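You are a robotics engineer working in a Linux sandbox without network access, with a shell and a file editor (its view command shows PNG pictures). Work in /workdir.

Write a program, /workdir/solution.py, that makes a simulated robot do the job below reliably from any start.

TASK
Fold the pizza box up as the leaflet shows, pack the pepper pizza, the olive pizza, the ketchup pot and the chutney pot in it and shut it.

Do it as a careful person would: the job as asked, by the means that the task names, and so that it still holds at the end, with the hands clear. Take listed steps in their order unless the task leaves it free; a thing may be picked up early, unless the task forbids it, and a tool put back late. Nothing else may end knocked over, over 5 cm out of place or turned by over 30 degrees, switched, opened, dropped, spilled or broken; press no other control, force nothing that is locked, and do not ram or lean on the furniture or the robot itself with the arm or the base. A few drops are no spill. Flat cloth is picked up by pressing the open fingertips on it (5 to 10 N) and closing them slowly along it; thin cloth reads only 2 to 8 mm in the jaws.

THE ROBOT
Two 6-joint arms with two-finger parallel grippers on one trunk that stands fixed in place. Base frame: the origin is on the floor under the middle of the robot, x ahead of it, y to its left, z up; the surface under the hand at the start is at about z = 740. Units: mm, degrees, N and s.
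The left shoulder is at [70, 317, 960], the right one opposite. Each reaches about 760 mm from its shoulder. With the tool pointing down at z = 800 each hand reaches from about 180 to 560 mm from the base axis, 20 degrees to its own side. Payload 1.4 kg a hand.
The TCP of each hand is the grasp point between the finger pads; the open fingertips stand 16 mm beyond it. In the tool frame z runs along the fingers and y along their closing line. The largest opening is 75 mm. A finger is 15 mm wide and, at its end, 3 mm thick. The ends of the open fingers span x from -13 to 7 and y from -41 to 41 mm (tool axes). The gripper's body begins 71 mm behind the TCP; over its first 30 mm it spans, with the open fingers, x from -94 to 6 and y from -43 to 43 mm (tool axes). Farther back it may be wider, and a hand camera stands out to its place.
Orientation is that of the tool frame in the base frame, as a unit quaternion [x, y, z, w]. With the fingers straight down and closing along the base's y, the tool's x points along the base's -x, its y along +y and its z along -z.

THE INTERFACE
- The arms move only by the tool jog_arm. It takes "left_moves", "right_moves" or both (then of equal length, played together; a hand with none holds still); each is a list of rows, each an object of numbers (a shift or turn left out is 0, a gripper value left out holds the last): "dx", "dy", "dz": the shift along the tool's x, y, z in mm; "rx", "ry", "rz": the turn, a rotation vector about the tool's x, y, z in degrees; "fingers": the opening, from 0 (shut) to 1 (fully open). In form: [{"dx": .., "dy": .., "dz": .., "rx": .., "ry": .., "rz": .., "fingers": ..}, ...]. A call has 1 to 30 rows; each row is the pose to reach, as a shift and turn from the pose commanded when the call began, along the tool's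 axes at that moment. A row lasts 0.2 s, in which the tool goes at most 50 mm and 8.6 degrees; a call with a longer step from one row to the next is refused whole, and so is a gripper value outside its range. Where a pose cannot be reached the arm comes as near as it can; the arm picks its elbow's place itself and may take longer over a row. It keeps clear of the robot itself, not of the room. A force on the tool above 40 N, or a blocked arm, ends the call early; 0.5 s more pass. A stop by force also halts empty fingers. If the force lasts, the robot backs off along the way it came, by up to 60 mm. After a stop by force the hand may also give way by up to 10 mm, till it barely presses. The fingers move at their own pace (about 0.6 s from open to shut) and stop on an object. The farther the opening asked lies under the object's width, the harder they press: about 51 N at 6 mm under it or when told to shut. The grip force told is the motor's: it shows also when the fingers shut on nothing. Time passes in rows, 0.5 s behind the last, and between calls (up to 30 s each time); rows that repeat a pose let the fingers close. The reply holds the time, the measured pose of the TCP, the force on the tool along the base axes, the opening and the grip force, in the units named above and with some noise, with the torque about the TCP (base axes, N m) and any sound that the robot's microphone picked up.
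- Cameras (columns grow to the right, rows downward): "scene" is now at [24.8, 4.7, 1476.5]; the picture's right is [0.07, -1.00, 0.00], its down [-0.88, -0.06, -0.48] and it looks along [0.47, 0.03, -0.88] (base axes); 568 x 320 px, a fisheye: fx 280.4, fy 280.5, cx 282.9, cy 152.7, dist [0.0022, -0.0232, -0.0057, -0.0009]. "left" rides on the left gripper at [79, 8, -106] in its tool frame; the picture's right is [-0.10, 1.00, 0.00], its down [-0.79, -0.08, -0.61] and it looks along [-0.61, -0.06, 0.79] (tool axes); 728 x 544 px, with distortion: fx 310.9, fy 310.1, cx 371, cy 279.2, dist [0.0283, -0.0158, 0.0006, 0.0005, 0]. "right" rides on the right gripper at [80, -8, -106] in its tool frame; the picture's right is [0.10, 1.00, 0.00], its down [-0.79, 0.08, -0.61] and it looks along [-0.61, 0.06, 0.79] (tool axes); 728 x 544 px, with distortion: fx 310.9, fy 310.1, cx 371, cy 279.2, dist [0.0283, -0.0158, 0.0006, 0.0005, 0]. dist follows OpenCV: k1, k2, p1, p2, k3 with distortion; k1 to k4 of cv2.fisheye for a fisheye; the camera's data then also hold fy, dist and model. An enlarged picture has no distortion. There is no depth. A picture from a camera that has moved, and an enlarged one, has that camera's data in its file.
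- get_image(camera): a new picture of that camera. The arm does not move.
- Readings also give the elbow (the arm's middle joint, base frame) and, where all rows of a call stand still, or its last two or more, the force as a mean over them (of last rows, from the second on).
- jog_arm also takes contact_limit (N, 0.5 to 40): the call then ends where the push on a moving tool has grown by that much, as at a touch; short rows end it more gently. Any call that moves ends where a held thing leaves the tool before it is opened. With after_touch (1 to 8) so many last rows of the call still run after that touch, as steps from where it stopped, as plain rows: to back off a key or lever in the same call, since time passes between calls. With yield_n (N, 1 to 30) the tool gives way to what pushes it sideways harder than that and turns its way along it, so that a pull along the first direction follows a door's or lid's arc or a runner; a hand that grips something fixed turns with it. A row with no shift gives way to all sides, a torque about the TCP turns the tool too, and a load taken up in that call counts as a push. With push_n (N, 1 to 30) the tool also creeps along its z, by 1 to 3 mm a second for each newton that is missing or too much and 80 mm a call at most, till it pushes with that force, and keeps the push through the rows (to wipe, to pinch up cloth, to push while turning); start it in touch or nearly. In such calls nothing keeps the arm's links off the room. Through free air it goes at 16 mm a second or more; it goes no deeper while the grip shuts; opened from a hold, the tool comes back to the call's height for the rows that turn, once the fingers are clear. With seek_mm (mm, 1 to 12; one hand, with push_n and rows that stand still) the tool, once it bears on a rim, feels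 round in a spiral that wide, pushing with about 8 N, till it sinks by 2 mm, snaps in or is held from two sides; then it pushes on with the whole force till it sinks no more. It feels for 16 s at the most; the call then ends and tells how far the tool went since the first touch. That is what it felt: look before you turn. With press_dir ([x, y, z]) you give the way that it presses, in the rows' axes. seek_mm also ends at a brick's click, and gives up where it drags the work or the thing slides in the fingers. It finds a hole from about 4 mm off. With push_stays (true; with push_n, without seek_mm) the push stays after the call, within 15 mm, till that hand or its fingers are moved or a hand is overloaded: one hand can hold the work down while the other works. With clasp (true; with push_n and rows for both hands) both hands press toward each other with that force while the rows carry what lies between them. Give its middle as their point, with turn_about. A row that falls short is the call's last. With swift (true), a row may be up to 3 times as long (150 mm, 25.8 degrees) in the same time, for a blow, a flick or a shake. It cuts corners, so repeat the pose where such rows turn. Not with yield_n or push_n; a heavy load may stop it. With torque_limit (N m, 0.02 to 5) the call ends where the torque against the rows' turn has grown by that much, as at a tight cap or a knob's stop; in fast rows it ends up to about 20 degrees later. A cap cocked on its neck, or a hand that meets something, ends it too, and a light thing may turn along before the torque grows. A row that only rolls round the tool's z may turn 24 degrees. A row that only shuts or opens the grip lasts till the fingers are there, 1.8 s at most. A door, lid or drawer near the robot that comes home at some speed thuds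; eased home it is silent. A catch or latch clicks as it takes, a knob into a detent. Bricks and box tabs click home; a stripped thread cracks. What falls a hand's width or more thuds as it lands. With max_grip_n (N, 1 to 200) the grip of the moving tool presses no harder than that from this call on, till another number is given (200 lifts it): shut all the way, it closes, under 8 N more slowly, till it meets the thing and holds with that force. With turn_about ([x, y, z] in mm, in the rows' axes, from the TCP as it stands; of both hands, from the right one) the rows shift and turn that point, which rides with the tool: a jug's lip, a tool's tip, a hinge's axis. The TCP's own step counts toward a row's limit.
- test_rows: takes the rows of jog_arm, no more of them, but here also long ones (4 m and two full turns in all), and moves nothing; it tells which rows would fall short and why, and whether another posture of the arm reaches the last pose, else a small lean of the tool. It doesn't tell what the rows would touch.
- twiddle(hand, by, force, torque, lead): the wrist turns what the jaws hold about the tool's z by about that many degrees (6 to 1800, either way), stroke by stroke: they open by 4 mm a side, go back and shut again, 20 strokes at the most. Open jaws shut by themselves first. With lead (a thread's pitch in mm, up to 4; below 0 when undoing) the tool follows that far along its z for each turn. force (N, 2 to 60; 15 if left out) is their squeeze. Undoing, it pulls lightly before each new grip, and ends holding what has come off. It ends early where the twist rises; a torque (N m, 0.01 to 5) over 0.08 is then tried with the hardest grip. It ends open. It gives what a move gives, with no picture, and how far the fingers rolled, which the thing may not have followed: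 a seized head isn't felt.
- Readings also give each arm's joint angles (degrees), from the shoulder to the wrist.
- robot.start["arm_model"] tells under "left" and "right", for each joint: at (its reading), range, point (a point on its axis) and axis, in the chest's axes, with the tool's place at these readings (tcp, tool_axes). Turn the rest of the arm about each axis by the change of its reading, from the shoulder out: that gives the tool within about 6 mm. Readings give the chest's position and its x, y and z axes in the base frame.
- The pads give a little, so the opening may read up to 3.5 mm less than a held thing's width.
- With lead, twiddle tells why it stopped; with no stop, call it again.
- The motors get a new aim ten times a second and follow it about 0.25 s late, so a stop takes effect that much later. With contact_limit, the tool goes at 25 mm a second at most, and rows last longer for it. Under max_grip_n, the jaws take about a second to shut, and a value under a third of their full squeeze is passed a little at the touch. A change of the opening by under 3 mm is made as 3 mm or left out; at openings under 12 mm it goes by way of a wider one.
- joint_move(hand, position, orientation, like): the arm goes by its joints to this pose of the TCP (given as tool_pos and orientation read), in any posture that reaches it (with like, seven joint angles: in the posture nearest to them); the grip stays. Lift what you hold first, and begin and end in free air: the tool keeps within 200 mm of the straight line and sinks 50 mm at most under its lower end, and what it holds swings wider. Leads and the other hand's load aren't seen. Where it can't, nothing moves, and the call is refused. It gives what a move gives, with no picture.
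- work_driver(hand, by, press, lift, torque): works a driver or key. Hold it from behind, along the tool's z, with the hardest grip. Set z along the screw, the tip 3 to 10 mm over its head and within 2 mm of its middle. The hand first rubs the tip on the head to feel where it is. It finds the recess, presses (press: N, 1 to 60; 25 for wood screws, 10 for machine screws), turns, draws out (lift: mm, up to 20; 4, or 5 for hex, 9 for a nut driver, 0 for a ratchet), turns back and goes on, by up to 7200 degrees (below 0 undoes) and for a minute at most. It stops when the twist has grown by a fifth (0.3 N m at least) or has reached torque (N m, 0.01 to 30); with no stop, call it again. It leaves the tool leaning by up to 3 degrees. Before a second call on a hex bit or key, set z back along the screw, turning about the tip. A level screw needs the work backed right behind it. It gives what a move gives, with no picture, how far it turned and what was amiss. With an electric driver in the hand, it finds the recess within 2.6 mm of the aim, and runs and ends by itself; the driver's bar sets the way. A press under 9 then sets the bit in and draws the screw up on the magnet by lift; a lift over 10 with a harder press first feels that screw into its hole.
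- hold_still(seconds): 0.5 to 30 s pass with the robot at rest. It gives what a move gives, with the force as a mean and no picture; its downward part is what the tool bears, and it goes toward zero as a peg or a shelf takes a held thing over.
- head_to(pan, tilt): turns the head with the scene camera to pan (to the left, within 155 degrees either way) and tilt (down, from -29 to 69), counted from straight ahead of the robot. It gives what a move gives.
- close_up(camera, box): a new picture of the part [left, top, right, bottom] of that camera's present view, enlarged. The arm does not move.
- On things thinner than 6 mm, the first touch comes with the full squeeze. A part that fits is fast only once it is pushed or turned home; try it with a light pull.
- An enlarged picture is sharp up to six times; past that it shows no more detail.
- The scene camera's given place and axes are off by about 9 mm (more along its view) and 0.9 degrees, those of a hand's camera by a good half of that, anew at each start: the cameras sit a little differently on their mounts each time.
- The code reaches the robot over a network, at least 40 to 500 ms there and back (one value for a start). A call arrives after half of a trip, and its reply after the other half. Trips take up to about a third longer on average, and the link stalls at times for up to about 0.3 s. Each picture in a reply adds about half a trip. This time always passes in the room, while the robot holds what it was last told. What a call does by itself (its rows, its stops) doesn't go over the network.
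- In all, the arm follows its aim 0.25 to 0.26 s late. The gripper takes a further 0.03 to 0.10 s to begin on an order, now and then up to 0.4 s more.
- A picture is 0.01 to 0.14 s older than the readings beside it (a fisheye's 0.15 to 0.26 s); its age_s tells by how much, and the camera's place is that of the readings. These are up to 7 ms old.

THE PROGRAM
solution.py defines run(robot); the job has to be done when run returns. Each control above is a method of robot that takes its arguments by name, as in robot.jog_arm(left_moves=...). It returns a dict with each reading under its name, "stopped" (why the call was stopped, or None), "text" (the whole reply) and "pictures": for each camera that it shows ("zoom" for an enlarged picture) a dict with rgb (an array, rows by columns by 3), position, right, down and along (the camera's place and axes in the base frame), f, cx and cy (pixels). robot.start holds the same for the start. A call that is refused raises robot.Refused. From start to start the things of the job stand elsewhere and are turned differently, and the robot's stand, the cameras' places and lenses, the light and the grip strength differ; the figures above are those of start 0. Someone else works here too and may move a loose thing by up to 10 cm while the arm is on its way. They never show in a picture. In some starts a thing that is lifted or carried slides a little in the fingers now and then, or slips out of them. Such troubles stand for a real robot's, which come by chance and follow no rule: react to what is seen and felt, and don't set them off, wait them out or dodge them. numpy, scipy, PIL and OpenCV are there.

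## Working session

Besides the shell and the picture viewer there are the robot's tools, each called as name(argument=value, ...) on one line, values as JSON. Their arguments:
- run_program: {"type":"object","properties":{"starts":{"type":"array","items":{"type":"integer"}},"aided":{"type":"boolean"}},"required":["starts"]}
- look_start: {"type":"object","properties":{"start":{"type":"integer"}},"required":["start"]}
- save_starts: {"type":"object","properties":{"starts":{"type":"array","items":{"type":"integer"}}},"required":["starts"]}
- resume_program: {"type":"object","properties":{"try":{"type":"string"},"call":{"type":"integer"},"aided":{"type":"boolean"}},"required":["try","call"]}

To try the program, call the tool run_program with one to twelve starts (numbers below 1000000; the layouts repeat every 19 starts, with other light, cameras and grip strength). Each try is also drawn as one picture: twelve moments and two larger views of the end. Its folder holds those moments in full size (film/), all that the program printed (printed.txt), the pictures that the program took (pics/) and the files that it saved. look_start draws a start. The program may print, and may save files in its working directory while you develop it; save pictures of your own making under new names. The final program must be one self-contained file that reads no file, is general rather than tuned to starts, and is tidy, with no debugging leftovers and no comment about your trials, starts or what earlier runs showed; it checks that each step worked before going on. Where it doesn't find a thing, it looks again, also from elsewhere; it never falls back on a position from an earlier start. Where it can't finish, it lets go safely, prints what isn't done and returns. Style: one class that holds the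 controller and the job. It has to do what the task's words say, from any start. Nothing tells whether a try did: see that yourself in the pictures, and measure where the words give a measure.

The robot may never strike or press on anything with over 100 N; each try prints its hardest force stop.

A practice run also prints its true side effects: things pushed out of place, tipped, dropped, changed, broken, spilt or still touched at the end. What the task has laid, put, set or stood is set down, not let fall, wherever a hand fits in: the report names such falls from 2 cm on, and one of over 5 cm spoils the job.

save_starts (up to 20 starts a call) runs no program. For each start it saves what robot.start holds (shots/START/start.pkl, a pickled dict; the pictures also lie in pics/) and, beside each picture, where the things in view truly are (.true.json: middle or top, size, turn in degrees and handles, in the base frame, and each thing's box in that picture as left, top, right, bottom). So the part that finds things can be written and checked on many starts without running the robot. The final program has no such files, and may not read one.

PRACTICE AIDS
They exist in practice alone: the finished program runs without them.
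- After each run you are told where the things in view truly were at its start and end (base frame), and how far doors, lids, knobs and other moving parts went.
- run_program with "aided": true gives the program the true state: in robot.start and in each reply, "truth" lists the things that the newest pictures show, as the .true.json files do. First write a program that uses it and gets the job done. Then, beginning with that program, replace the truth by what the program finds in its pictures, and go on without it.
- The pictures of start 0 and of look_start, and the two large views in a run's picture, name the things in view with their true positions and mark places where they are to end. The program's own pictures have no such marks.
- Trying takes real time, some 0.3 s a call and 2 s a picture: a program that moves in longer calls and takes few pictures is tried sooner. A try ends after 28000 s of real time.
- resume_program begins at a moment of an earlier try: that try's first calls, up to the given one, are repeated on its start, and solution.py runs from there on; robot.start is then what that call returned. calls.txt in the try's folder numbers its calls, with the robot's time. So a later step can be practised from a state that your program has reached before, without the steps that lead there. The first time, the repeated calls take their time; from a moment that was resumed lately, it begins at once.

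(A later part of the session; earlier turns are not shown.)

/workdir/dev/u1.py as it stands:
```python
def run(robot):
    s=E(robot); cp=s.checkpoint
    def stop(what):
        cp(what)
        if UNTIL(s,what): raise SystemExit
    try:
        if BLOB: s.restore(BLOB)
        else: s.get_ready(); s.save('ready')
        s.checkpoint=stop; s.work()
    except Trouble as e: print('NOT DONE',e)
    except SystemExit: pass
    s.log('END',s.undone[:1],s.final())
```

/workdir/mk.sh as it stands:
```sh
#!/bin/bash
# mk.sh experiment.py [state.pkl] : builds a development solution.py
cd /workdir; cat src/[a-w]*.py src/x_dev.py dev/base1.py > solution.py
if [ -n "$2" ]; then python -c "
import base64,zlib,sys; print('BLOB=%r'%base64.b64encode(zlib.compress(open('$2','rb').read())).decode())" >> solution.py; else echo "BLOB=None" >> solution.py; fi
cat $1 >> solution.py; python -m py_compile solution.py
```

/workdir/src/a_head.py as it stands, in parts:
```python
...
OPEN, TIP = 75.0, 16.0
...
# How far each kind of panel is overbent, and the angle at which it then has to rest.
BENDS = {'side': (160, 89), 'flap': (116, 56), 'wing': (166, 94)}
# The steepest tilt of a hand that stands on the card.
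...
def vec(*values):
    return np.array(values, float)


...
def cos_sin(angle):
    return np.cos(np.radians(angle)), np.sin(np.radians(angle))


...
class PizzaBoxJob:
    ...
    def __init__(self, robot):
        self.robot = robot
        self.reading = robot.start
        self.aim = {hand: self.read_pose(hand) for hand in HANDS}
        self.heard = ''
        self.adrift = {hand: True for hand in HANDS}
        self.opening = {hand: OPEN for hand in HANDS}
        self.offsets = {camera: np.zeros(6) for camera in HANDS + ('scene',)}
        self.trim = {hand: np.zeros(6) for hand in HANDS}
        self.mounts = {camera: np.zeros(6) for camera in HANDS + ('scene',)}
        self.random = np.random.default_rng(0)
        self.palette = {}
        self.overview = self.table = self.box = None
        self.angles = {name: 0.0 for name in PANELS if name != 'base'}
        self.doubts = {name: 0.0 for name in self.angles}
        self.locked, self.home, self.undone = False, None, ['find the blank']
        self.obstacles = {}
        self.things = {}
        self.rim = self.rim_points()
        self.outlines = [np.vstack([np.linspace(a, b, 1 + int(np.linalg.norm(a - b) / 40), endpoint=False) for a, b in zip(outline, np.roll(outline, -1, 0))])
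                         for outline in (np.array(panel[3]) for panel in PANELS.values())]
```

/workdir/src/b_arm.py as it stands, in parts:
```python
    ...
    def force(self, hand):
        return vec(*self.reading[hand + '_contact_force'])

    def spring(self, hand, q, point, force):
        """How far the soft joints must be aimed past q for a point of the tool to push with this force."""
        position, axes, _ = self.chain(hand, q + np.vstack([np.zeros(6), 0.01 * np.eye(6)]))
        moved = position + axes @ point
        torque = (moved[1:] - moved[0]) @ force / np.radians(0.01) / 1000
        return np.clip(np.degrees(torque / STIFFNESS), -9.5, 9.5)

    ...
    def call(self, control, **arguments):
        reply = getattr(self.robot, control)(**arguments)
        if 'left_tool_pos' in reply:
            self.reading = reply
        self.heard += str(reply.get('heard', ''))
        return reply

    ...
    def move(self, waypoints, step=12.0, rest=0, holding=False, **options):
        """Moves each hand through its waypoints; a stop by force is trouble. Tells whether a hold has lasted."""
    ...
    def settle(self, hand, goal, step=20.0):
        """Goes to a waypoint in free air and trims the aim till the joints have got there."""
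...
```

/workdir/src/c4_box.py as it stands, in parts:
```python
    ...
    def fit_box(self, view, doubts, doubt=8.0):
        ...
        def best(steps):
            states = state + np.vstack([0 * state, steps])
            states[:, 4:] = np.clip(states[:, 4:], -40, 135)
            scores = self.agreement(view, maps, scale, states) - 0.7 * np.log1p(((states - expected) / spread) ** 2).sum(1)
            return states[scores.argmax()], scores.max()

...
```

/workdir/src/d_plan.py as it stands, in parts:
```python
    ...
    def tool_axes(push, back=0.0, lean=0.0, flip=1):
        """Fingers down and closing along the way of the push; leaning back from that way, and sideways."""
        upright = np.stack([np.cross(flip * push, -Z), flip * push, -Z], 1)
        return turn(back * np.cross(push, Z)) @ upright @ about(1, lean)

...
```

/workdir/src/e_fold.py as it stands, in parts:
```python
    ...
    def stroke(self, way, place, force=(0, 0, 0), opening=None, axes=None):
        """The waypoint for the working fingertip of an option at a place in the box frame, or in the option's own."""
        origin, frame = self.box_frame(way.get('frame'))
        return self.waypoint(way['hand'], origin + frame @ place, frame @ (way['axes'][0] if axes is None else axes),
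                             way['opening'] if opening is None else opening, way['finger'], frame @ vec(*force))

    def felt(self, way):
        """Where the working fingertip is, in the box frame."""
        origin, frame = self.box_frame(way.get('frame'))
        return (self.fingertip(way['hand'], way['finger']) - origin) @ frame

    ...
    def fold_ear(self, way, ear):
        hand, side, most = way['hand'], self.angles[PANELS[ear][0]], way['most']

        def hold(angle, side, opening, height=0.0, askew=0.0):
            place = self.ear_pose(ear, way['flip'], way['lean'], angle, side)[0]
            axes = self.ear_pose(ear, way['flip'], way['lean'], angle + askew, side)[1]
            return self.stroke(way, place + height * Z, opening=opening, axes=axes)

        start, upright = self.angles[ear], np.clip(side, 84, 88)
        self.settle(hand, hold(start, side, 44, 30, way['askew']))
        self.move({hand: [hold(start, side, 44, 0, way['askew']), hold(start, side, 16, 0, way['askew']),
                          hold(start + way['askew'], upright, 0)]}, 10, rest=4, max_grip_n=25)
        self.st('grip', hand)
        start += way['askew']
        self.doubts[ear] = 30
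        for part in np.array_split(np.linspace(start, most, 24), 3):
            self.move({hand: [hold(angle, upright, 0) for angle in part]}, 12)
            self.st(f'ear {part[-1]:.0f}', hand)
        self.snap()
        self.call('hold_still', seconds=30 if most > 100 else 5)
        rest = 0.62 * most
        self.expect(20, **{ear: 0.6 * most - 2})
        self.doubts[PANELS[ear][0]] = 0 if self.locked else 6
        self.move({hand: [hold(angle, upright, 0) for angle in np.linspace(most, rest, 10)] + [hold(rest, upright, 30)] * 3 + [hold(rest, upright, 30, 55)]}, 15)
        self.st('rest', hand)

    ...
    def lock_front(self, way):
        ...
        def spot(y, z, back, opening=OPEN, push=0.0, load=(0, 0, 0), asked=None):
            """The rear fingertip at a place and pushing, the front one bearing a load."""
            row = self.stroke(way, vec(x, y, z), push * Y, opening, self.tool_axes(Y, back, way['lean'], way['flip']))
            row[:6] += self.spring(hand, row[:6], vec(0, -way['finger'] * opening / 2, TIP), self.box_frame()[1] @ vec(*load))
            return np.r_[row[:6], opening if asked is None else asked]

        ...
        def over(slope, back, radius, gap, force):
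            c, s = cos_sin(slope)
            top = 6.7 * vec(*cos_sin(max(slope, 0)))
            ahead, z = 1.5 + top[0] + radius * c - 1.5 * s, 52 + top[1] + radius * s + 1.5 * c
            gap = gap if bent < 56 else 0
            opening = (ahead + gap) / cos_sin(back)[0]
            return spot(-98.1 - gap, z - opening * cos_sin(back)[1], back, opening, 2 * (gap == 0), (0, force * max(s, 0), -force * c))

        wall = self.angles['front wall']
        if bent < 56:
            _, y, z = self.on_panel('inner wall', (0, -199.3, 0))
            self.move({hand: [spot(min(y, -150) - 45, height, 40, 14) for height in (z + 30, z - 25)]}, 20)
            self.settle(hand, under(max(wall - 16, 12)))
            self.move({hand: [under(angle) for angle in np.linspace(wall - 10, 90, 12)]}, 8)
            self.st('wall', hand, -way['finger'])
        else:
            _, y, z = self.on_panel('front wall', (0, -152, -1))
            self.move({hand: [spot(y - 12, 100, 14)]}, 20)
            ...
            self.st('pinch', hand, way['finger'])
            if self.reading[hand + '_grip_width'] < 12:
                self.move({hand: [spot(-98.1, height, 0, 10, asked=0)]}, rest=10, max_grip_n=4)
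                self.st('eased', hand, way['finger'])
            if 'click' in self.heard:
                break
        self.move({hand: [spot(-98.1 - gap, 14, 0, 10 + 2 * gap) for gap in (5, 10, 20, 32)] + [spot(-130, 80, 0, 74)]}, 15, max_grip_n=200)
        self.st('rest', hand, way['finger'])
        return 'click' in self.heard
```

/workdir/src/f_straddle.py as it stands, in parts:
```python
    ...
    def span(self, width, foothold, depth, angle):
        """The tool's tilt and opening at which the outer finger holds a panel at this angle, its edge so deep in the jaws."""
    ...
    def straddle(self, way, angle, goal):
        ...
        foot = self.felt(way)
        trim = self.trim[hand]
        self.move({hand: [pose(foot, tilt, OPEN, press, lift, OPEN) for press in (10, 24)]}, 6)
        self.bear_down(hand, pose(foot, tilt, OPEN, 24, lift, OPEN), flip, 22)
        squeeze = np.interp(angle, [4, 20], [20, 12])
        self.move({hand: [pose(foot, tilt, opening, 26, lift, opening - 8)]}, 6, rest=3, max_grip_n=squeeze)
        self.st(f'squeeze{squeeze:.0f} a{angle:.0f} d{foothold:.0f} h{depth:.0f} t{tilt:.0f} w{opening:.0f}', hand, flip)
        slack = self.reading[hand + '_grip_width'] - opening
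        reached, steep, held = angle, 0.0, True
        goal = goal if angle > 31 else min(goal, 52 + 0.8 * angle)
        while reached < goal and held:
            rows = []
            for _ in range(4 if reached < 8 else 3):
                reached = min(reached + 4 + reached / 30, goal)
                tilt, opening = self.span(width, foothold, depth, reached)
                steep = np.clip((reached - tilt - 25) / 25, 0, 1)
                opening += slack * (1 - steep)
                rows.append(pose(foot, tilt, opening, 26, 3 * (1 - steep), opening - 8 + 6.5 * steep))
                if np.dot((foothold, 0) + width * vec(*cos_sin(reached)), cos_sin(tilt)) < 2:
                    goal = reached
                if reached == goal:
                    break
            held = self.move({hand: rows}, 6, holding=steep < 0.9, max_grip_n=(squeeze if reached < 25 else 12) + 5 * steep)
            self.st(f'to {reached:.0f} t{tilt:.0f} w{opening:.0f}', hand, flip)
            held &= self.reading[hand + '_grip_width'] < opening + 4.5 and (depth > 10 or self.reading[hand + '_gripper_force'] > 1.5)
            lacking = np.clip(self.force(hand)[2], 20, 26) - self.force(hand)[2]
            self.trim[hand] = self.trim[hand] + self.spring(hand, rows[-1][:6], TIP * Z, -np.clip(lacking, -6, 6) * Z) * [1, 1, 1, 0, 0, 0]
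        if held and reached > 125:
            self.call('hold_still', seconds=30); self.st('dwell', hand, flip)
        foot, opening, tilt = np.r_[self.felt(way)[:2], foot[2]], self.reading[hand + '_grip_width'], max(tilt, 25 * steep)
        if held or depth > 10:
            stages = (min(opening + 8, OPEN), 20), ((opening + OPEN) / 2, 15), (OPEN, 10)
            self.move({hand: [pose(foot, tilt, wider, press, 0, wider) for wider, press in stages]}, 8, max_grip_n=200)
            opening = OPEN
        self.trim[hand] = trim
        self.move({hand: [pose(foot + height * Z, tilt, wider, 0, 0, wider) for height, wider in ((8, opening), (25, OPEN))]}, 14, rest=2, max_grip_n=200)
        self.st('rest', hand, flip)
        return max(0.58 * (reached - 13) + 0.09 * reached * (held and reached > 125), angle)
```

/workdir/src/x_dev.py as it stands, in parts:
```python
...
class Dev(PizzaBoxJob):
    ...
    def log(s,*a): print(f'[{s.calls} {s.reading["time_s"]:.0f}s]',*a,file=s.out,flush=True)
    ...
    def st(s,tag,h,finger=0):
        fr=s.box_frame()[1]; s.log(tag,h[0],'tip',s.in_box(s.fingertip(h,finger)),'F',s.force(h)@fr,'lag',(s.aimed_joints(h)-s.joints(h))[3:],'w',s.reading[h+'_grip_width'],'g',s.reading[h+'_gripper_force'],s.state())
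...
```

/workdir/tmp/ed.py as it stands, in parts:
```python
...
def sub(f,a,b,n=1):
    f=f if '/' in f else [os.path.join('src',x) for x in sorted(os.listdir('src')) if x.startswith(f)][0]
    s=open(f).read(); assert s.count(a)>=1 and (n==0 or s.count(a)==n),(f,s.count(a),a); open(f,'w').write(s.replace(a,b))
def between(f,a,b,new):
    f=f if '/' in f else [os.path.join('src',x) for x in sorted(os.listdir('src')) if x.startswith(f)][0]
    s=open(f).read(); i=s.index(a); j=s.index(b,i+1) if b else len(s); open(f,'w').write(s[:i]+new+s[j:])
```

```bash
cd /workdir && tmp/g 072_start10 285 345 . 200 | head -70; echo; tmp/g 072_start5 60 140 . 200 | grep -n "to 1[0-9][0-9]\|dwell\|rest\|squeeze" | tail -22
```

```text
290 squeeze12 a82 d46 h22 t24 w69 r [54.4 -63.4 2.1] F [-2.6 -2.8 22.8] w 59.2 g 0.0 RS=96 box[367 -250 155]
291 to 103 t32 w55 r [53.1 -62.5 2 ] F [2.3 -0.8 24.6] w 54.0 g 0.1 RS=107 box[367 -250 155]
292 to 126 t41 w38 r [53.3 -62 2.3] F [2.3 -2.3 23.5] w 35.5 g 0.1 RS=132 box[367 -250 155]
293 to 152 t37 w24 r [62.2 -61 3.3] F [-3.2 -4.3 15.2] w 24.4 g 4.1 RS=139 RBE=-9 RFE=-9 box[366 -250 155]
294 to 164 t28 w18 r [71.6 -59.1 4 ] F [-1.9 -2.9 16.2] w 17.4 g 5.8 RBE=-10 box[366 -250 155]
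295 dwell r [71.3 -59 3.8] F [2.1 -1.4 16.2] w 17.4 g 5.8 box[367 -250 154]
297 rest r [69.8 -60.4 26.2] F [-0.6 -0.8 -3.4] w 74.7 g 0.1 RS=84 RBE=0 RFE=0 box[367 -250 154]
302 LOOKED fold the right side LS=86 LFE=-5 LBE=-7 RS=84 box[367 -250 154]
302 plan fold the right side 0.0 r{'lean': 0, 'flip': -1} box [369 -248.8 154.3]
311 squeeze12 a84 d47 h21 t25 w69 r [56.1 -62.6 2.3] F [3.1 2.5 22.5] w 59.2 g 0.0 RS=94 box[367 -250 154]
312 to 105 t32 w55 r [55 -62.1 2.3] F [1.8 -0.3 23.4] w 53.3 g 0.1 RS=106 box[367 -250 154]
313 to 128 t41 w38 r [55.2 -61.7 2.9] F [0.1 -2.2 20.8] w 34.8 g 0.0 RS=131 box[367 -250 154]
314 STOPPED  3 (right hand): the held thing left the tool
315 STOPPED  1 (right hand): the held thing left the tool
316 to 154 t36 w24 r [66.1 -59.8 3.4] F [8.8 4.1 14.8] w 21.1 g 2.3 RS=135 box[369 -252 154]
317 STOPPED  2 (right hand): the held thing left the tool
318 to 164 t28 w19 r [73 -59.1 2.9] F [4.4 1.4 14.9] w 16.3 g 1.0 box[369 -253 154]
319 dwell r [72.3 -59.1 2.7] F [3.9 -1.4 14.9] w 16.3 g 0.9 box[370 -253 154]
321 rest r [68.7 -61.3 22.3] F [-1.3 0.6 -3.3] w 74.7 g 0.0 RS=84 box[370 -253 154]
333 squeeze12 a84 d47 h21 t25 w69 r [51.4 -63.9 2.2] F [-1.7 -1.6 21.4] w 59.6 g 0.0 RS=97 box[371 -253 154]
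334 to 105 t32 w55 r [50.4 -62.6 2 ] F [3 0.4 23.5] w 53.3 g 0.0 RS=108 box[371 -253 154]
335 to 128 t41 w38 r [50.5 -62.3 2.4] F [1.4 -1.1 21.6] w 35.5 g 0.1 RS=134 box[371 -253 154]
336 to 154 t36 w24 r [60 -61.2 3.7] F [-2.5 -3.5 15.4] w 24.4 g 5.3 RS=140 RBE=-10 RFE=-10 box[371 -253 154]
337 to 164 t28 w19 r [67.6 -59.9 4.4] F [-2 -2.8 16.5] w 18.5 g 5.8 RBE=-11 box[371 -253 154]
338 dwell r [67.3 -59.9 4.1] F [1.1 -1.3 16.2] w 18.5 g 5.2 RFE=-12 box[371 -253 154]
340 rest r [65.9 -61.6 29.2] F [-0.6 -0.6 -4.3] w 75.1 g 0.1 RS=84 RBE=0 RFE=0 box[371 -253 154]
345 LOOKED fold the right side LS=85 LFE=-5 LBE=-7 RS=84 box[371 -253 154]
345 plan fold the right side 0.0 r{'lean': 0, 'flip': -1} box [373 -251.8 154.3]

3:62 rest r [86.9 2.1 29.8] F [-0.9 0.9 -3.4] w 75.0 g 0.0 box[399 -23 149]
4:69 squeeze20 a0 d19 h0 t-2 w69 r [83.3 -0.9 1.4] F [-0.3 -2.5 22.5] w 72.2 g 17.1 box[398 -23 149]
7:72 rest r [81.8 -2.9 28.1] F [-0.3 -1.2 -3.6] w 75.0 g 0.1 box[402 -25 149]
8:82 squeeze20 a1 d19 h1 t-2 w69 r [85.2 2 0.9] F [0.4 2 23.2] w 71.0 g 16.4 box[401 -24 149]
13:87 rest r [88.1 2.2 29.2] F [-5.3 -8.8 -2.4] w 74.6 g 0.0 box[405 -26 148]
14:98 squeeze13 a18 d21 h16 t-2 w69 r [83.8 2 1.1] F [-0.1 -3 21.3] w 70.5 g 9.4 box[404 -25 148]
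19:104 rest r [86.1 2.9 28.9] F [-4.3 -9.7 -2.9] w 75.0 g 0.0 RS=29 box[406 -27 148]
20:114 squeeze12 a29 d25 h24 t-2 w69 r [79.6 2.3 0.9] F [1.2 2.3 23.5] w 69.2 g 12.8 box[405 -26 148]
24:119 rest r [81.5 3 25.7] F [-0.3 -0.7 -4.7] w 74.5 g 0.1 RS=36 box[406 -27 148]
25:131 squeeze12 a36 d28 h29 t-2 w69 r [76.8 1.6 1.1] F [0.9 2 20.6] w 68.5 g 7.6 RS=37 box[405 -26 148]
29:135 to 111 t37 w37 r [74.2 3.3 0.8] F [4.8 5.4 21.3] w 34.1 g 0.0 RS=112 box[405 -26 148]
30:136 to 135 t43 w21 r [74.8 3.8 0 ] F [5.6 4.3 19.7] w 18.2 g 3.5 RS=135 box[405 -26 148]
31:137 to 160 t36 w12 r [83.5 3.7 3 ] F [0.1 -4.5 16.4] w 10.1 g 6.9 RFE=-4 RBE=-4 RS=137 box[405 -26 148]
32:138 dwell r [82.7 3.7 2.7] F [1.6 0.1 17.5] w 10.1 g 6.3 box[406 -26 148]
33:140 rest r [84.7 1.8 27.7] F [-3.3 -7.4 -2.6] w 75.0 g 0.0 RFE=-1 RBE=-1 RS=81 box[406 -26 148]
```

```bash
cd /workdir && tmp/g 072_start5 329 460 'wall|tilted|over|pinch|eased|rest|KEY|LOOKED|STOP' 150 | cut -c1-150; ls runs/072_start{5,7,9,10}/state_* | sed 's/runs.072_//; s/state_//' | tr '\n' ' '
```

```text
329 LOOKED turn in the right front ear RFE=86 RBE=-43 RS=88 LBE=-41 LS=90 LFE=86 box[403 115 163]
329 plan lock the front wall 0.55 l{'x': 0, 'lean': 0, 'flip': -1} r{'spot': [0.0, 25.0, 3.0]} box [396.7 114.3 163.4]
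359 rest l [-2.9 -196.4 110.8] F [-5.5 -4.1 -2.2] w 75.0 g 0.0 RFE=86 IW=1 WT=12 FW=31 LFE=86 box[404 118 163]
361 KEY jog_arm left hand out of reach row 3 (row 3: joint 4 at its end; short by 18.0 mm and 2.0 degrees)
362 KEY jog_arm left hand out of reach row 1 (row 1: joint 4 at its end; short by 27.0 mm and 4.0 degrees)
363 KEY jog_arm left hand out of reach row 1 (row 1: joint 4 at its end; short by 28.0 mm and 3.0 degrees)
364 KEY jog_arm left hand out of reach row 2 (row 2: joint 4 at its end; short by 11.0 mm and 1.0 degrees)
372 wall l [3.7 -100.4 71.3] F [-7.2 -5.9 -2.3] w 12.7 g 0.0 RFE=89 WT=14 FW=86 LFE=89 box[404 119 163]
373 over 75 l [1.9 -83.3 77.8] F [7 -1.1 -0.3] w 21.1 g 0.1 IW=7 WT=25 FW=90 box[404 119 163]
374 over 60 l [1.6 -78.5 77.4] F [3.8 -3.3 5 ] w 26.0 g 0.0 IW=10 WT=30 box[404 119 163]
375 over 45 l [1 -73.5 73.6] F [-3.4 -6.1 5.3] w 34.3 g 0.7 IW=11 WT=40 box[404 119 163]
376 over 30 l [0.4 -69.4 68.9] F [-5.3 -5.1 3.4] w 42.4 g 0.2 WT=50 box[404 119 163]
377 over 15 l [0.5 -65.7 61.6] F [-8 -4.1 2.5] w 46.5 g 0.7 WT=65 box[404 119 163]
378 over 0 l [0.3 -63.7 51.5] F [-7.4 -3.3 2.2] w 46.5 g 0.5 WT=82 box[404 119 163]
379 over -20 l [1 -59.3 42.1] F [-5.1 -3.7 4.3] w 40.6 g 0.4 RS=90 WT=95 box[404 119 163]
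380 over -35 l [1.3 -61 37.1] F [-5.8 -5.2 6.8] w 37.8 g 1.5 IW=18 WT=98 box[404 119 163]
381 over -50 l [2 -66.1 31.1] F [1.2 -4 9.3] w 31.5 g 5.6 IW=32 box[404 119 163]
382 STOPPED  2 (left hand): the held thing left the tool
383 over -60 l [2.7 -69.7 23.8] F [-3.7 -3.9 9.9] w 28.1 g 3.6 IW=46 box[404 119 163]
385 pinch l [2.9 -97.2 20.5] F [3.8 -3.3 13.1] w 17.3 g 42.1 IW=79 WT=85 box[404 118 163]
387 pinch l [3.4 -95.6 16.1] F [-1.6 -4.2 7.7] w 8.5 g 54.7 IW=112 WT=69 box[404 117 163]
388 eased l [3.5 -97.1 15.6] F [7.2 -0.6 6 ] w 9.2 g 6.6 IW=106 WT=74 box[404 117 163]
390 pinch l [3.3 -91.3 10.7] F [6.7 -0.5 2.4] w 8.5 g 56.7 IW=102 WT=78 box[402 111 163]
391 eased l [3.2 -93.8 10.9] F [-3.8 1.3 1.6] w 9.4 g 7.6 box[402 111 163]
392 rest l [0.9 -126.2 77.3] F [-0.9 0.5 -3.9] w 73.7 g 0.1 IW=100 box[402 111 163]
397 LOOKED lock the front wall RFE=90 RBE=-43 RS=90 IW=100 WT=79 FW=90 LBE=-41 LS=90 LFE=90 box[402 111 163]
397 plan lock the front wall 0.55 l{'x': 0, 'lean': 0, 'flip': -1} r{'spot': [0.0, 25.0, 3.0]} box [395.7 110.3 163.4]
411 KEY jog_arm heard click, click
412 tilted l [0.4 -96.8 42.5] F [8.3 0.6 1.4] w 73.8 g 1.4 box[403 114 163]
413 over 36 l [-1.1 -67.5 72.2] F [-1.6 -0.9 0.3] w 39.6 g 0.9 box[403 114 163]
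414 over 18 l [0.5 -62.3 60.2] F [-6.3 -6.2 -0.5] w 42.8 g 0.4 WT=80 box[403 114 163]
415 over 0 l [-3.5 -64.4 43 ] F [-7.8 -2.3 -2 ] w 39.8 g 0.1 box[403 114 163]
416 over -20 l [-2.2 -60.7 33.3] F [-7.6 -1.6 -2.6] w 39.8 g 0.0 box[403 114 163]
417 over -35 l [-2.3 -62.1 27.2] F [-5.6 -3.2 -1.2] w 36.8 g 0.2 box[403 114 163]
418 over -50 l [-1.6 -65.4 22.1] F [0.9 -0.8 1.3] w 33.0 g 0.7 IW=99 box[403 114 163]
419 over -60 l [-1.3 -69 17.3] F [-2 -1.7 1.5] w 29.1 g 0.6 box[403 114 163]
421 pinch l [-1.1 -97.3 13.9] F [8.1 -1.9 3.7] w 8.5 g 57.2 IW=101 box[403 114 163]
422 eased l [-1.3 -100.3 14.1] F [4.3 0.6 3.5] w 9.4 g 6.9 box[403 114 163]
424 pinch l [-0.3 -97.3 10.5] F [7.8 -1.8 4 ] w 8.5 g 57.1 box[403 114 163]
425 eased l [-0.2 -100 10.8] F [7.4 -0.1 3.7] w 9.4 g 7.1 box[403 114 163]
427 pinch l [-0.9 -97.5 8.1] F [9.4 -2.3 4.7] w 8.5 g 56.8 box[403 114 163]
428 eased l [-0.8 -99.5 8.3] F [-6 -0.5 5.4] w 9.4 g 7.1 box[403 114 163]
429 rest l [-3.6 -131.1 74.2] F [-1.3 -0.1 -3.9] w 73.8 g 0.1 box[403 114 163]
434 LOOKED lock the front wall RFE=90 RBE=-43 RS=90 IW=100 WT=79 FW=90 LBE=-41 LS=90 LFE=90 box[403 114 163]
434 plan lock the front wall 0.56 l{'x': 0, 'lean': 0, 'flip': -1} r{'spot': [55.0, 25.0, 3.0]} box [396.7 113.3 163.4]
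452 tilted l [4 -97.4 44.7] F [8.7 0.3 1.3] w 74.1 g 1.0 box[404 117 163]
453 over 36 l [0.5 -67.5 75 ] F [7.2 3 1.6] w 40.0 g 0.1 box[404 116 162]
454 over 18 l [3.2 -61.6 62.4] F [-7.4 -4.3 -0.6] w 43.2 g 0.1 box[404 116 162]
455 over 0 l [-0 -64.2 45.8] F [-6 -2.4 -2.5] w 40.2 g 0.0 box[404 116 162]
456 over -20 l [-0.6 -60.4 36 ] F [-7.9 -2.2 -2.8] w 40.2 g 0.1 box[404 116 162]
457 over -35 l [0.5 -61.7 29.9] F [-7.8 -1.7 -1.4] w 37.2 g 0.3 box[404 116 162]
458 over -50 l [1.3 -65.5 24.5] F [2.4 -0.7 -0.6] w 32.2 g 0.2 box[404 116 162]
459 over -60 l [1.4 -68 20 ] F [-2.2 -2 1.8] w 29.4 g 0.8 box[404 116 162]
start10/106_fold_the_left_side.pkl start10/146_fold_the_left_side.pkl start10/302_fold_the_right_side.pkl start10/345_fold_the_right_side.pkl start10/383_fold_the_right_side.pkl start10/417_fold_the_right_side.pkl start10/453_fold_the_right_side.pkl start10/491_fold_the_right_side.pkl start10/ready.pkl start5/159_fold_the_right_side.pkl start5/260_fold_the_left_side.pkl start5/305_turn_in_the_left_front_ear.pkl start5/329_turn_in_the_right_front_ear.pkl start5/397_lock_the_front_wall.pkl start5/434_lock_the_front_wall.pkl start5/474_lock_the_front_wall.pkl start5/ready.pkl start7/169_fold_the_right_side.pkl start7/204_fold_the_right_side.pkl start7/237_fold_the_right_side.pkl start7/346_fold_the_left_side.pkl start7/385_fold_the_right_side.pkl start7/442_fold_the_left_side.pkl start7/481_fold_the_right_side.pkl start7/523_turn_in_the_left_front_ear.pkl start7/567_turn_in_the_right_front_ear.pkl start7/631_lock_the_front_wall.pkl start7/673_lock_the_front_wall.pkl start7/710_lock_the_front_wall.pkl start7/ready.pkl start9/151_fold_the_left_side.pkl start9/283_fold_the_right_side.pkl start9/323_fold_the_right_side.pkl start9/349_turn_in_the_left_front_ear.pkl start9/379_turn_in_the_left_front_ear.pkl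 start9/404_turn_in_the_right_front_ear.pkl start9/478_lock_the_front_wall.pkl start9/516_lock_the_front_wall.pkl start9/554_lock_the_front_wall.pkl start9/ready.pkl 
```

```bash
cd /workdir && cat > tmp/clicks.py <<'E'
import glob,re
for f in sorted(glob.glob('runs/0[5-7]*/log.txt')):
    L=open(f).read().split('\n'); st={}
    for i,l in enumerate(L):
        for k,v in re.findall(r'\b(FW|WT|IW|LS|RS|LFE|RFE)=(-?\d+)',l): st[k]=int(v)
        if 'heard' in l and 'click' in l and st.get('FW',0)>20 :
            s2=dict(st)
            for k,v in re.findall(r'\b(FW|WT|IW|LS|RS|LFE|RFE)=(-?\d+)',L[i+1]): s2[k]=int(v)
            m=re.search(r'\] (\S+ ?\S*) . tip (\[.*?\]) F (\[.*?\]).* w (\S+) g (\S+)',L[i+1])
            print(f[5:-8],l.split(']')[0],l.split('heard')[1],'before',[st.get(k) for k in('FW','WT','IW')],'after',[s2.get(k) for k in('FW','WT','IW')],m and re.sub(' +',' ',' '.join(m.groups())))
E
python tmp/clicks.py | cut -c1-200 | tail -40
```

```text
065_start0 [469 828s  click, click before [89, 70, 108] after [89, 70, 108] None
065_start15 [653 1331s  click, click before [89, 74, 106] after [89, 74, 106] None
065_start8 [433 784s  click, click before [89, 75, 105] after [89, 75, 105] None
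066_start12 [416 824s  click, click before [89, 73, 107] after [89, 73, 107] None
066_start3 [418 926s  click, click before [89, 71, 109] after [89, 71, 109] None
072_start5 [411 993s  click, click before [90, 79, 100] after [90, 79, 100] tilted [ 0.4 -96.8 42.5] [8.3 0.6 1.4] 73.8 1.4
072_start9 [495 1029s  click, click before [90, 78, 101] after [90, 80, 100] over 36 [ 19.3 -66.4 74. ] [-0.9 -0.5 3.7] 39.6 0.6
```

```bash
cd /workdir && tmp/g 072_start9 440 500 'wall|tilted|over -|pinch|eased|rest|KEY|LOOKED|STOP' 150 | cut -c1-130;  tmp/g 072_start7 590 631 'wall|tilted|over|pinch|eased|rest|LOOKED|STOP' 150 | cut -c1-130
```

```text
447 rest l [18.2 -196.1 111.7] F [-0.2 -0.5 -3.8] w 74.9 g 0.0 FW=32 WT=11 IW=1 LFE=86 box[362 -61 144]
453 wall l [16.9 -97.7 72.6] F [-5.4 -4.3 -2.2] w 14.0 g 0.1 FW=86 WT=13 RFE=89 LFE=89 box[362 -61 144]
460 over -20 l [19.6 -57.2 43.3] F [-5.8 -0.7 3.7] w 39.6 g 2.0 WT=82 LS=88 IW=28 RFE=94 LFE=94 box[362 -61 145]
461 over -35 l [19.2 -58.7 38.5] F [1.9 -3.3 7.2] w 36.7 g 1.1 WT=90 RS=89 box[362 -61 145]
462 over -50 l [17.4 -62.6 30.7] F [2.6 -3.3 9.1] w 31.7 g 4.1 WT=98 LS=90 IW=35 RFE=92 box[362 -61 145]
463 STOPPED  2 (left hand): the held thing left the tool
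464 over -60 l [16.1 -65.7 24.4] F [7 -2.1 8.9] w 28.1 g 3.6 IW=48 LFE=91 box[362 -61 145]
466 pinch l [15.2 -92.8 19.7] F [7.8 -3.5 9.5] w 15.8 g 46.8 WT=79 IW=88 RFE=90 LFE=90 box[362 -61 145]
468 pinch l [14.2 -91.9 15.8] F [7.8 -0.1 6.9] w 8.3 g 59.1 WT=70 LS=89 IW=110 box[361 -64 145]
469 eased l [14.2 -94.6 15.6] F [-3.3 1.3 3.8] w 9.4 g 8.0 WT=75 IW=106 box[361 -64 145]
471 pinch l [16 -90.3 12.4] F [2.3 -0.6 3.3] w 8.6 g 57.7 WT=78 IW=103 box[360 -65 145]
472 eased l [16 -93.2 12.2] F [-2.3 2.4 1.1] w 9.4 g 7.3 box[360 -65 145]
473 rest l [14.1 -125.9 79.8] F [0.2 -0.3 -4 ] w 74.2 g 0.0 IW=101 box[360 -65 145]
478 LOOKED lock the front wall FW=90 WT=78 RS=90 LS=89 IW=101 RFE=90 LFE=90 LBE=-12 RBE=-19 box[360 -65 145]
478 place lock the front wall 1.63 1.63 [368.3 -62 144.9] box [368.3 -62 144.9]
478 plan lock the front wall 1.63 l{'x': 20, 'lean': -26, 'flip': -1} r{'spot': [-55.0, 48.0, 3.0]} box [368.3 -62 144.9]
494 tilted l [21 -96.5 42.8] F [5.5 -0.2 1.6] w 74.2 g 1.5 box[361 -64 145]
495 KEY jog_arm heard click, click
498 over -20 l [31.6 -59.3 31.4] F [-7.5 0.1 -3.9] w 39.6 g 0.0 box[359 -64 146]
499 over -35 l [28.6 -58.3 27.8] F [2.2 -0.9 1.8] w 36.7 g 0.0 box[359 -64 146]
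500 over -50 l [25.1 -61.7 22.6] F [6.1 -0.9 2.8] w 32.8 g 0.0 box[359 -64 146]
600 rest l [19.6 -192.7 117.5] F [-1.1 -1 -4.4] w 73.6 g 0.0 RFE=86 FW=33 WT=9 IW=1 LFE=79 box[446 -208 153]
605 wall l [15.8 -100.6 69.8] F [-11.1 -2.2 -1.2] w 14.0 g 0.1 RFE=89 FW=84 WT=12 LFE=88 box[446 -208 153]
606 over 75 l [20.2 -85.2 73.9] F [0.8 -5.7 3.8] w 19.6 g 0.0 RFE=93 FW=91 WT=18 IW=5 LFE=92 box[446 -208 153]
607 over 60 l [21.1 -79.6 72.6] F [8.6 -7.4 5.6] w 26.4 g 0.0 RS=86 RFE=102 WT=26 IW=10 LFE=95 box[446 -208 153]
608 over 45 l [21.4 -75.4 69.4] F [8.3 -5.3 7.6] w 34.4 g 0.4 RFE=106 WT=36 LFE=97 box[446 -208 153]
609 over 30 l [20.7 -72.4 65.7] F [7.9 -4.8 8.4] w 42.8 g 0.6 RFE=108 WT=47 box[446 -208 153]
610 over 15 l [20.6 -69.2 61.2] F [4.4 -6.8 9.2] w 45.6 g 1.0 WT=57 IW=14 LFE=99 box[446 -208 153]
611 over 0 l [21 -67.6 55 ] F [7.1 -7.7 15.3] w 45.6 g 0.1 WT=55 IW=36 box[446 -208 153]
612 over -20 l [15.4 -54.7 48.8] F [8.8 -5.3 10.6] w 41.6 g 0.0 RFE=103 WT=50 IW=54 LFE=97 box[446 -208 153]
613 over -35 l [14.8 -58.2 38.5] F [7 -4.4 8.7] w 36.4 g 1.7 RFE=94 WT=66 IW=58 LS=87 LFE=94 box[446 -208 153]
614 over -50 l [14.2 -61.5 32.8] F [10 -5.1 7.9] w 32.0 g 2.5 WT=70 IW=67 box[446 -208 153]
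615 STOPPED  2 (left hand): the held thing left the tool
616 over -60 l [12.8 -64.5 26 ] F [9.6 -4.7 7 ] w 28.4 g 2.7 RS=88 WT=78 IW=70 LS=88 box[446 -208 153]
618 pinch l [10.3 -90.3 21.1] F [10.3 -4.6 6 ] w 8.4 g 54.2 RFE=90 WT=69 IW=111 LFE=90 box[445 -211 153]
619 eased l [9.5 -94.2 20.7] F [-7.5 4.1 5.8] w 9.2 g 7.5 box[445 -211 153]
621 pinch l [12.6 -89.2 13.1] F [-12.3 4.1 2.9] w 8.4 g 56.9 WT=71 box[445 -211 153]
622 eased l [11.5 -94 13.1] F [-10.6 4.9 0.7] w 9.2 g 7.3 IW=109 box[445 -211 153]
624 pinch l [15.2 -87 8.4] F [-13.5 6.4 0.5] w 8.4 g 56.9 box[443 -213 154]
625 eased l [14.1 -91.3 8.2] F [2.8 1.5 -1.1] w 9.2 g 6.7 box[443 -213 154]
626 rest l [15.3 -127.2 75.1] F [-0.8 0 -3.7] w 73.6 g 0.1 RFE=86 FW=52 WT=43 IW=65 LFE=86 box[444 -209 154]
631 LOOKED lock the front wall RS=88 RBE=-10 RFE=86 FW=52 WT=43 IW=65 LS=88 LBE=-31 LFE=86 box[444 -209 154]
631 place lock the front wall 1.87 1.87 [439.5 -210.8 153.9] box [439.5 -210.8 153.9]
631 plan lock the front wall 1.87 l{'x': 20, 'lean': -26, 'flip': -1} r{'spot': [-55.0, 25.0, 3.0]} box [439.5 -210.8 153.9]
```

```bash
cd /workdir && tmp/g 066_start12 380 422 'wall|over|pinch|eased|rest|KEY|LOOKED|STOP' 150 | cut -c1-130 | tail -19;  tmp/g 065_start15 630 656 'over -[56]|pinch|eased|rest|KEY|LOOKED' 150 | cut -c1-130; tmp/g 066_start3 405 424 'over -[56]|pinch|eased|rest|KEY|LOOKED' 150 | cut -c1-130; grep -h "LOOKED lock" runs/06[5-9]*/log.txt runs/07[01]*/log.txt | cut -c1-110
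```

```text
390 plan lock the front wall 0.59 l{'x': 20, 'lean': -15, 'flip': -1} r{'spot': [-55.0, 70.0, 3.0]} box [369.4 8.2 160.3]
406 wall l [18.3 -93.5 42.1] F [2.6 -6.6 -5 ] w 75.0 g 0.0 RFE=102 FW=91 WT=75 LFE=104 box[371 9 160] tilt1
409 STOPPED  22 (left hand): the held thing left the tool
411 STOPPED  1 (left hand): the held thing left the tool
413 pinch l [18 -93.8 15.5] F [7.2 -3.5 6.7] w 18.5 g 38.8 FW=89 WT=84 LFE=90 IW=81 box[370 8 161]
415 pinch l [17 -88.9 11.2] F [-6.7 2.6 2.2] w 8.6 g 51.0 RS=88 LS=89 WT=73 IW=107 box[368 2 161]
416 KEY jog_arm heard click, click
416 eased l [16.9 -92.5 10.5] F [-5.1 3.3 -0.5] w 9.5 g 5.8 WT=80 IW=100 box[368 3 161]
417 rest l [15.2 -107 76.9] F [-0.6 -0.5 -3.6] w 39.8 g 0.0 IW=98 box[368 3 161]
422 LOOKED lock the front wall RBE=-12 RFE=90 RS=89 LBE=-11 LS=89 FW=90 WT=81 LFE=90 IW=98 box[368 3 161]
635 rest l [-5.1 -137.7 94.3] F [0.2 -0.2 -3.6] w 40.3 g 0.0 FW=9 BW=0 box[355 4 144]
650 pinch l [-1.8 -91.9 13.7] F [-1.6 -2.7 6.9] w 18.1 g 44.6 FW=89 WT=84 IW=81 box[354 -1 142]
652 pinch l [0.1 -86.6 9 ] F [6.3 3.6 4.8] w 8.5 g 55.9 RS=89 LS=89 WT=74 IW=106 box[351 -9 143]
653 KEY jog_arm heard click, click
653 eased l [-0.1 -90.7 8.6] F [7.6 2.4 4.1] w 9.2 g 6.0 WT=81 IW=100 box[354 -7 143]
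654 rest l [-3.7 -109.8 72.9] F [-0.5 0.1 -3.7] w 40.3 g 0.1 IW=98 box[354 -7 143]
415 pinch l [17.8 -93.1 15.2] F [-3.1 -2.8 10 ] w 18.0 g 40.6 FW=89 WT=84 IW=81 LFE=90 box[333 17 163]
417 pinch l [18.1 -91.8 11.4] F [-5.7 0 2.2] w 8.5 g 43.6 RS=88 WT=71 LS=88 IW=109 box[332 17 163]
418 KEY jog_arm heard click, click
418 eased l [17.5 -94.5 10.7] F [3.8 0.3 2.7] w 9.5 g 5.6 WT=80 IW=100 box[332 17 163]
419 rest l [16.7 -110 75.9] F [0.2 -0.8 -3.6] w 39.5 g 0.1 IW=98 box[332 17 163]
424 LOOKED lock the front wall RS=89 RBE=-10 RFE=90 FW=90 WT=81 LS=89 IW=98 LBE=-13 LFE=90 box[332 17 163]
[475 842s] LOOKED lock the front wall RS=89 LBE=-14 LS=89 RFE=90 FW=90 IW=96 WT=83 LFE=90 box[383. 127. 168.]
[659 1346s] LOOKED lock the front wall RS=89 FW=90 LS=89 WT=81 RFE=90 IW=98 LFE=90 LBE=-13 RBE=-12 box[354.  -
[439 798s] LOOKED lock the front wall LBE=-8 LS=89 RFE=90 RBE=-23 RS=89 FW=90 LFE=90 WT=81 IW=98 box[362.  92.
[374 741s] LOOKED lock the front wall RBE=-12 RFE=85 RS=87 LBE=-11 LS=86 FW=51 WT=88 LFE=84 IW=7 box[350. -12.
[422 838s] LOOKED lock the front wall RBE=-12 RFE=90 RS=89 LBE=-11 LS=89 FW=90 WT=81 LFE=90 IW=98 box[368.   3
[539 1133s] LOOKED lock the front wall RS=84 RBE=-8 RFE=85 FW=48 WT=25 LS=85 IW=60 LBE=-12 LFE=85 box[ 375. -1
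[579 1220s] LOOKED lock the front wall RS=86 RBE=-8 RFE=85 FW=52 WT=28 LS=87 IW=75 LBE=-12 LFE=85 box[ 374. -1
[616 1313s] LOOKED lock the front wall RS=86 RBE=-6 RFE=85 FW=52 WT=33 LS=87 IW=75 LBE=-12 LFE=85 box[ 383. -1
[656 1410s] LOOKED lock the front wall RS=86 RBE=-6 RFE=85 FW=52 WT=32 LS=87 IW=75 LBE=-12 LFE=89 box[429. -98
[713 1537s] LOOKED lock the front wall RS=86 RBE=-6 RFE=85 FW=52 WT=34 LS=87 IW=75 LBE=-11 LFE=85 box[346. -40
[769 1664s] LOOKED lock the front wall RS=86 RBE=-6 RFE=85 FW=52 WT=34 LS=87 IW=75 LBE=-11 LFE=85 box[366. -76
[374 822s] LOOKED lock the front wall RS=86 RBE=-10 RFE=85 FW=50 WT=69 LS=87 IW=6 LBE=-13 LFE=85 box[345.  58.
[424 941s] LOOKED lock the front wall RS=89 RBE=-10 RFE=90 FW=90 WT=81 LS=89 IW=98 LBE=-13 LFE=90 box[332.  17
[435 819s] LOOKED lock the front wall FW=52 WT=33 RFE=86 RS=89 LS=87 IW=80 LFE=85 LBE=-13 RBE=-21 box[ 361. -1
[471 891s] LOOKED lock the front wall FW=52 WT=34 RFE=86 RS=88 LS=87 IW=80 LFE=85 LBE=-13 RBE=-21 box[ 361. -1
[525 1000s] LOOKED lock the front wall FW=52 WT=34 RFE=86 RS=88 LS=87 IW=80 LFE=85 LBE=-13 RBE=-21 box[ 381. -
[561 1070s] LOOKED lock the front wall FW=52 WT=34 RFE=86 RS=88 LS=87 IW=80 LFE=85 LBE=-13 RBE=-21 box[ 381. -
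[598 1143s] LOOKED lock the front wall FW=52 WT=34 RFE=86 RS=88 LS=87 IW=80 LFE=85 LBE=-13 RBE=-21 box[ 381. -
[639 1220s] LOOKED lock the front wall FW=52 WT=34 RFE=86 RS=88 LS=87 IW=80 LFE=85 LBE=-13 RBE=-21 box[ 382. -
[338 715s] LOOKED lock the front wall RS=88 RFE=85 RBE=-18 LS=87 LFE=78 LBE=-12 box[ 363. -183.  142.]
[387 704s] LOOKED lock the front wall RBE=-12 RFE=85 RS=86 LBE=-11 LS=86 LFE=78 box[349.  -8. 161.]
[325 644s] LOOKED lock the front wall RBE=-9 RFE=85 RS=87 LBE=-11 LS=87 FW=52 WT=30 LFE=85 IW=71 box[348.   1.
[309 610s] LOOKED lock the front wall RBE=-12 RFE=85 RS=84 LBE=-11 LS=84 FW=53 WT=32 LFE=83 IW=14 box[350.  -5
[408 851s] LOOKED lock the front wall LS=88 LFE=78 LBE=-13 RBE=-5 RFE=85 RS=86 box[ 374. -251.  151.]
[580 1275s] LOOKED lock the front wall RFE=86 RS=86 RBE=-12 LFE=78 LS=87 LBE=-11 box[ 374. -230. -169.]
[282 650s] LOOKED lock the front wall RFE=85 RBE=-12 RS=88 LBE=-14 LS=88 LFE=86 box[377.  96. 156.]
[408 733s] LOOKED lock the front wall RS=88 RBE=-12 RFE=84 FW=12 LS=86 LFE=79 LBE=-13 box[ 458. -167.  154.]
[417 781s] LOOKED lock the front wall RS=87 LS=89 RFE=85 LFE=85 LBE=-25 RBE=-23 box[365. -63. 146.]
```

```bash
cd /workdir && cp -r src src_ctx12 && cat tmp/ed.py && cd tmp && cat > p1.py <<'E'
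from ed import *
between('f_', "        reached, steep, held = angle, 0.0, True\n", "        foot, opening, tilt = np.r_[self.felt(way)[:2]", '''        reached, steep, held = angle, 0.0, True
        limit = min(goal, 134 if angle > 31 else 52 + 0.8 * angle)
        while reached < limit and held:
            rows = []
            for _ in range(4 if reached < 8 else 3):
                reached = min(reached + 4 + reached / 30, limit)
                tilt, opening = self.span(width, foothold, depth, reached)
                steep = np.clip((reached - tilt - 25) / 25, 0, 1)
                opening += slack * (1 - steep)
                rows.append(pose(foot, tilt, opening, 26, 3 * (1 - steep), opening - 8 + 6.5 * steep))
                if np.dot((foothold, 0) + width * vec(*cos_sin(reached)), cos_sin(tilt)) < 2:
                    limit = reached
                if reached == limit:
                    break
            held = self.move({hand: rows}, 6, holding=steep < 0.9, max_grip_n=(squeeze if reached < 25 else 12) + 5 * steep)
            self.st(f'to {reached:.0f} t{tilt:.0f} w{opening:.0f}', hand, flip)
            held &= self.reading[hand + '_grip_width'] < opening + 4.5 and (depth > 10 or self.reading[hand + '_gripper_force'] > 1.5)
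            lacking = np.clip(self.force(hand)[2], 20, 26) - self.force(hand)[2]
            self.trim[hand] = self.trim[hand] + self.spring(hand, rows[-1][:6], TIP * Z, -np.clip(lacking, -6, 6) * Z) * [1, 1, 1, 0, 0, 0]
        if held and goal > reached > 130 and foothold > 0.72 * width:
            self.trim[hand] = trim
            return 0.67 * self.press_over(way, np.r_[(foot - (foot - way['hinge']) @ push * push)], tilt, goal) - 8
''')
sub('f_', "        return max(0.58 * (reached - 13) + 0.09 * reached * (held and reached > 125), angle)\n", '''        return max(0.58 * (reached - 13), angle)

    def press_over(self, way, crease, tilt, goal):
        """Presses an overhanging panel down with the outer finger, as the hand comes upright. Gives the angle that it reached."""
        hand, push, outer = way['hand'], way['push'], dict(way, finger=-way['flip'])

        def bent():
            offset = self.felt(outer) - crease
            return np.degrees(np.arctan2(offset[2], -offset @ push)), np.hypot(offset @ push, offset[2])

        def pose(angle, tilt, force, opening=None):
            c, s = cos_sin(angle)
            return self.stroke(outer, crease + radius * (s * Z - c * push), force * (0.25 * push - Z), opening,
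                               self.tool_axes(push, -tilt, way['lean'], way['flip']))

        start, radius = bent()
        stages = [(start, tilt, 15), (start + 4, 22, 16), (start + 10, 4, 18), (goal, -6, 18), (goal, -6, 23), (goal, -6, 28), (goal, -6, 32)]
        for first, last in zip(stages, stages[1:]):
            self.move({hand: [pose(*stage) for stage in np.linspace(first, last, 5)[1:]]}, 6, max_grip_n=200)
            self.st(f'over {last[1]} {last[2]} felt {bent()[0]:.0f} r{bent()[1]:.0f} from {start:.0f} r{radius:.0f}', hand, -way['flip'])
            if last[1] < 10 and (bent()[0] > goal - 3 or self.force(hand)[2] > 30):
                break
        reached = bent()[0]
        self.call('hold_still', seconds=10); self.st('dwell', hand, -way['flip'])
        self.move({hand: [pose(*stage) for stage in np.linspace((min(reached, goal), 0, 8), (85, 0, 0), 7)]}, 8)
        self.move({hand: [self.stroke(outer, crease + height * Z - 12 * push, opening=OPEN, axes=self.tool_axes(push, -20, way['lean'], way['flip']))
                          for height in (radius + 10, 60)]}, 14, rest=2)
        self.st('rest', hand, -way['flip'])
        return reached
''')
sub('e_', "seconds=30 if most > 100 else 5", "seconds=12 if most > 100 else 5")
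sub('c4', "-40, 135", "-60, 135")
between('e_', "        self.heard = ''\n        for height in (14, 11, 8):", "        return 'click' in self.heard", '''        for height in (15, 13, 11):
            self.move({hand: [spot(-98.1, height, 0, 28, 3)]}, 6, max_grip_n=200)
            self.move({hand: [spot(-98.1, height, 0, 12, 3, asked=0)]}, 4, rest=6)
            self.st('pinch', hand, way['finger'])
            if self.reading[hand + '_grip_width'] < 12:
                for grip in (20, 12, 5):
                    self.move({hand: [spot(-98.1, 10, 0, 10, load=(0, 0, -20), asked=0)]}, 4, rest=6, max_grip_n=grip)
                    self.st(f'eased {grip}', hand, way['finger'])
            if 'click' in self.heard:
                break
        middle = self.felt(dict(way, finger=0))[1]
        self.move({hand: [spot(-98.1 - gap, 14, 0, 10 + 2 * gap) for gap in (5, 10, 20, 32)] + [spot(-130, 80, 0, 74)]}, 15, max_grip_n=200)
        self.st('rest', hand, way['finger'])
        if 'click' not in self.heard:
            self.settle(hand, spot(middle - 1.5, 66, 0, 3))
            self.move({hand: [spot(middle - 1.5, 53, 0, 3, load=(0, 0, -force)) for force in (0, 10, 20)]}, 4, rest=3)
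            self.st('top', hand)
            self.move({hand: [spot(middle - 1.5, height, 0, 3) for height in (56, 90)]}, 15)
''')
sub('e_', "        wall = self.angles['front wall']\n        if bent < 56:", "        wall, self.heard = self.angles['front wall'], ''\n        if bent < 56:")
sub('a_', "'side': (160, 89)", "'side': (160, 91)")
E
python p1.py; cd ..; cat dev/u1.py > dev/e2.py; echo "UNTIL=lambda s,w:True" >> dev/e2.py; ./mk.sh dev/e2.py runs/072_start10/state_302_fold_the_right_side.pkl
```

```text
import os; os.chdir('/workdir')
def sub(f,a,b,n=1):
    f=f if '/' in f else [os.path.join('src',x) for x in sorted(os.listdir('src')) if x.startswith(f)][0]
    s=open(f).read(); assert s.count(a)>=1 and (n==0 or s.count(a)==n),(f,s.count(a),a); open(f,'w').write(s.replace(a,b))
def between(f,a,b,new):
    f=f if '/' in f else [os.path.join('src',x) for x in sorted(os.listdir('src')) if x.startswith(f)][0]
    s=open(f).read(); i=s.index(a); j=s.index(b,i+1) if b else len(s); open(f,'w').write(s[:i]+new+s[j:])
```

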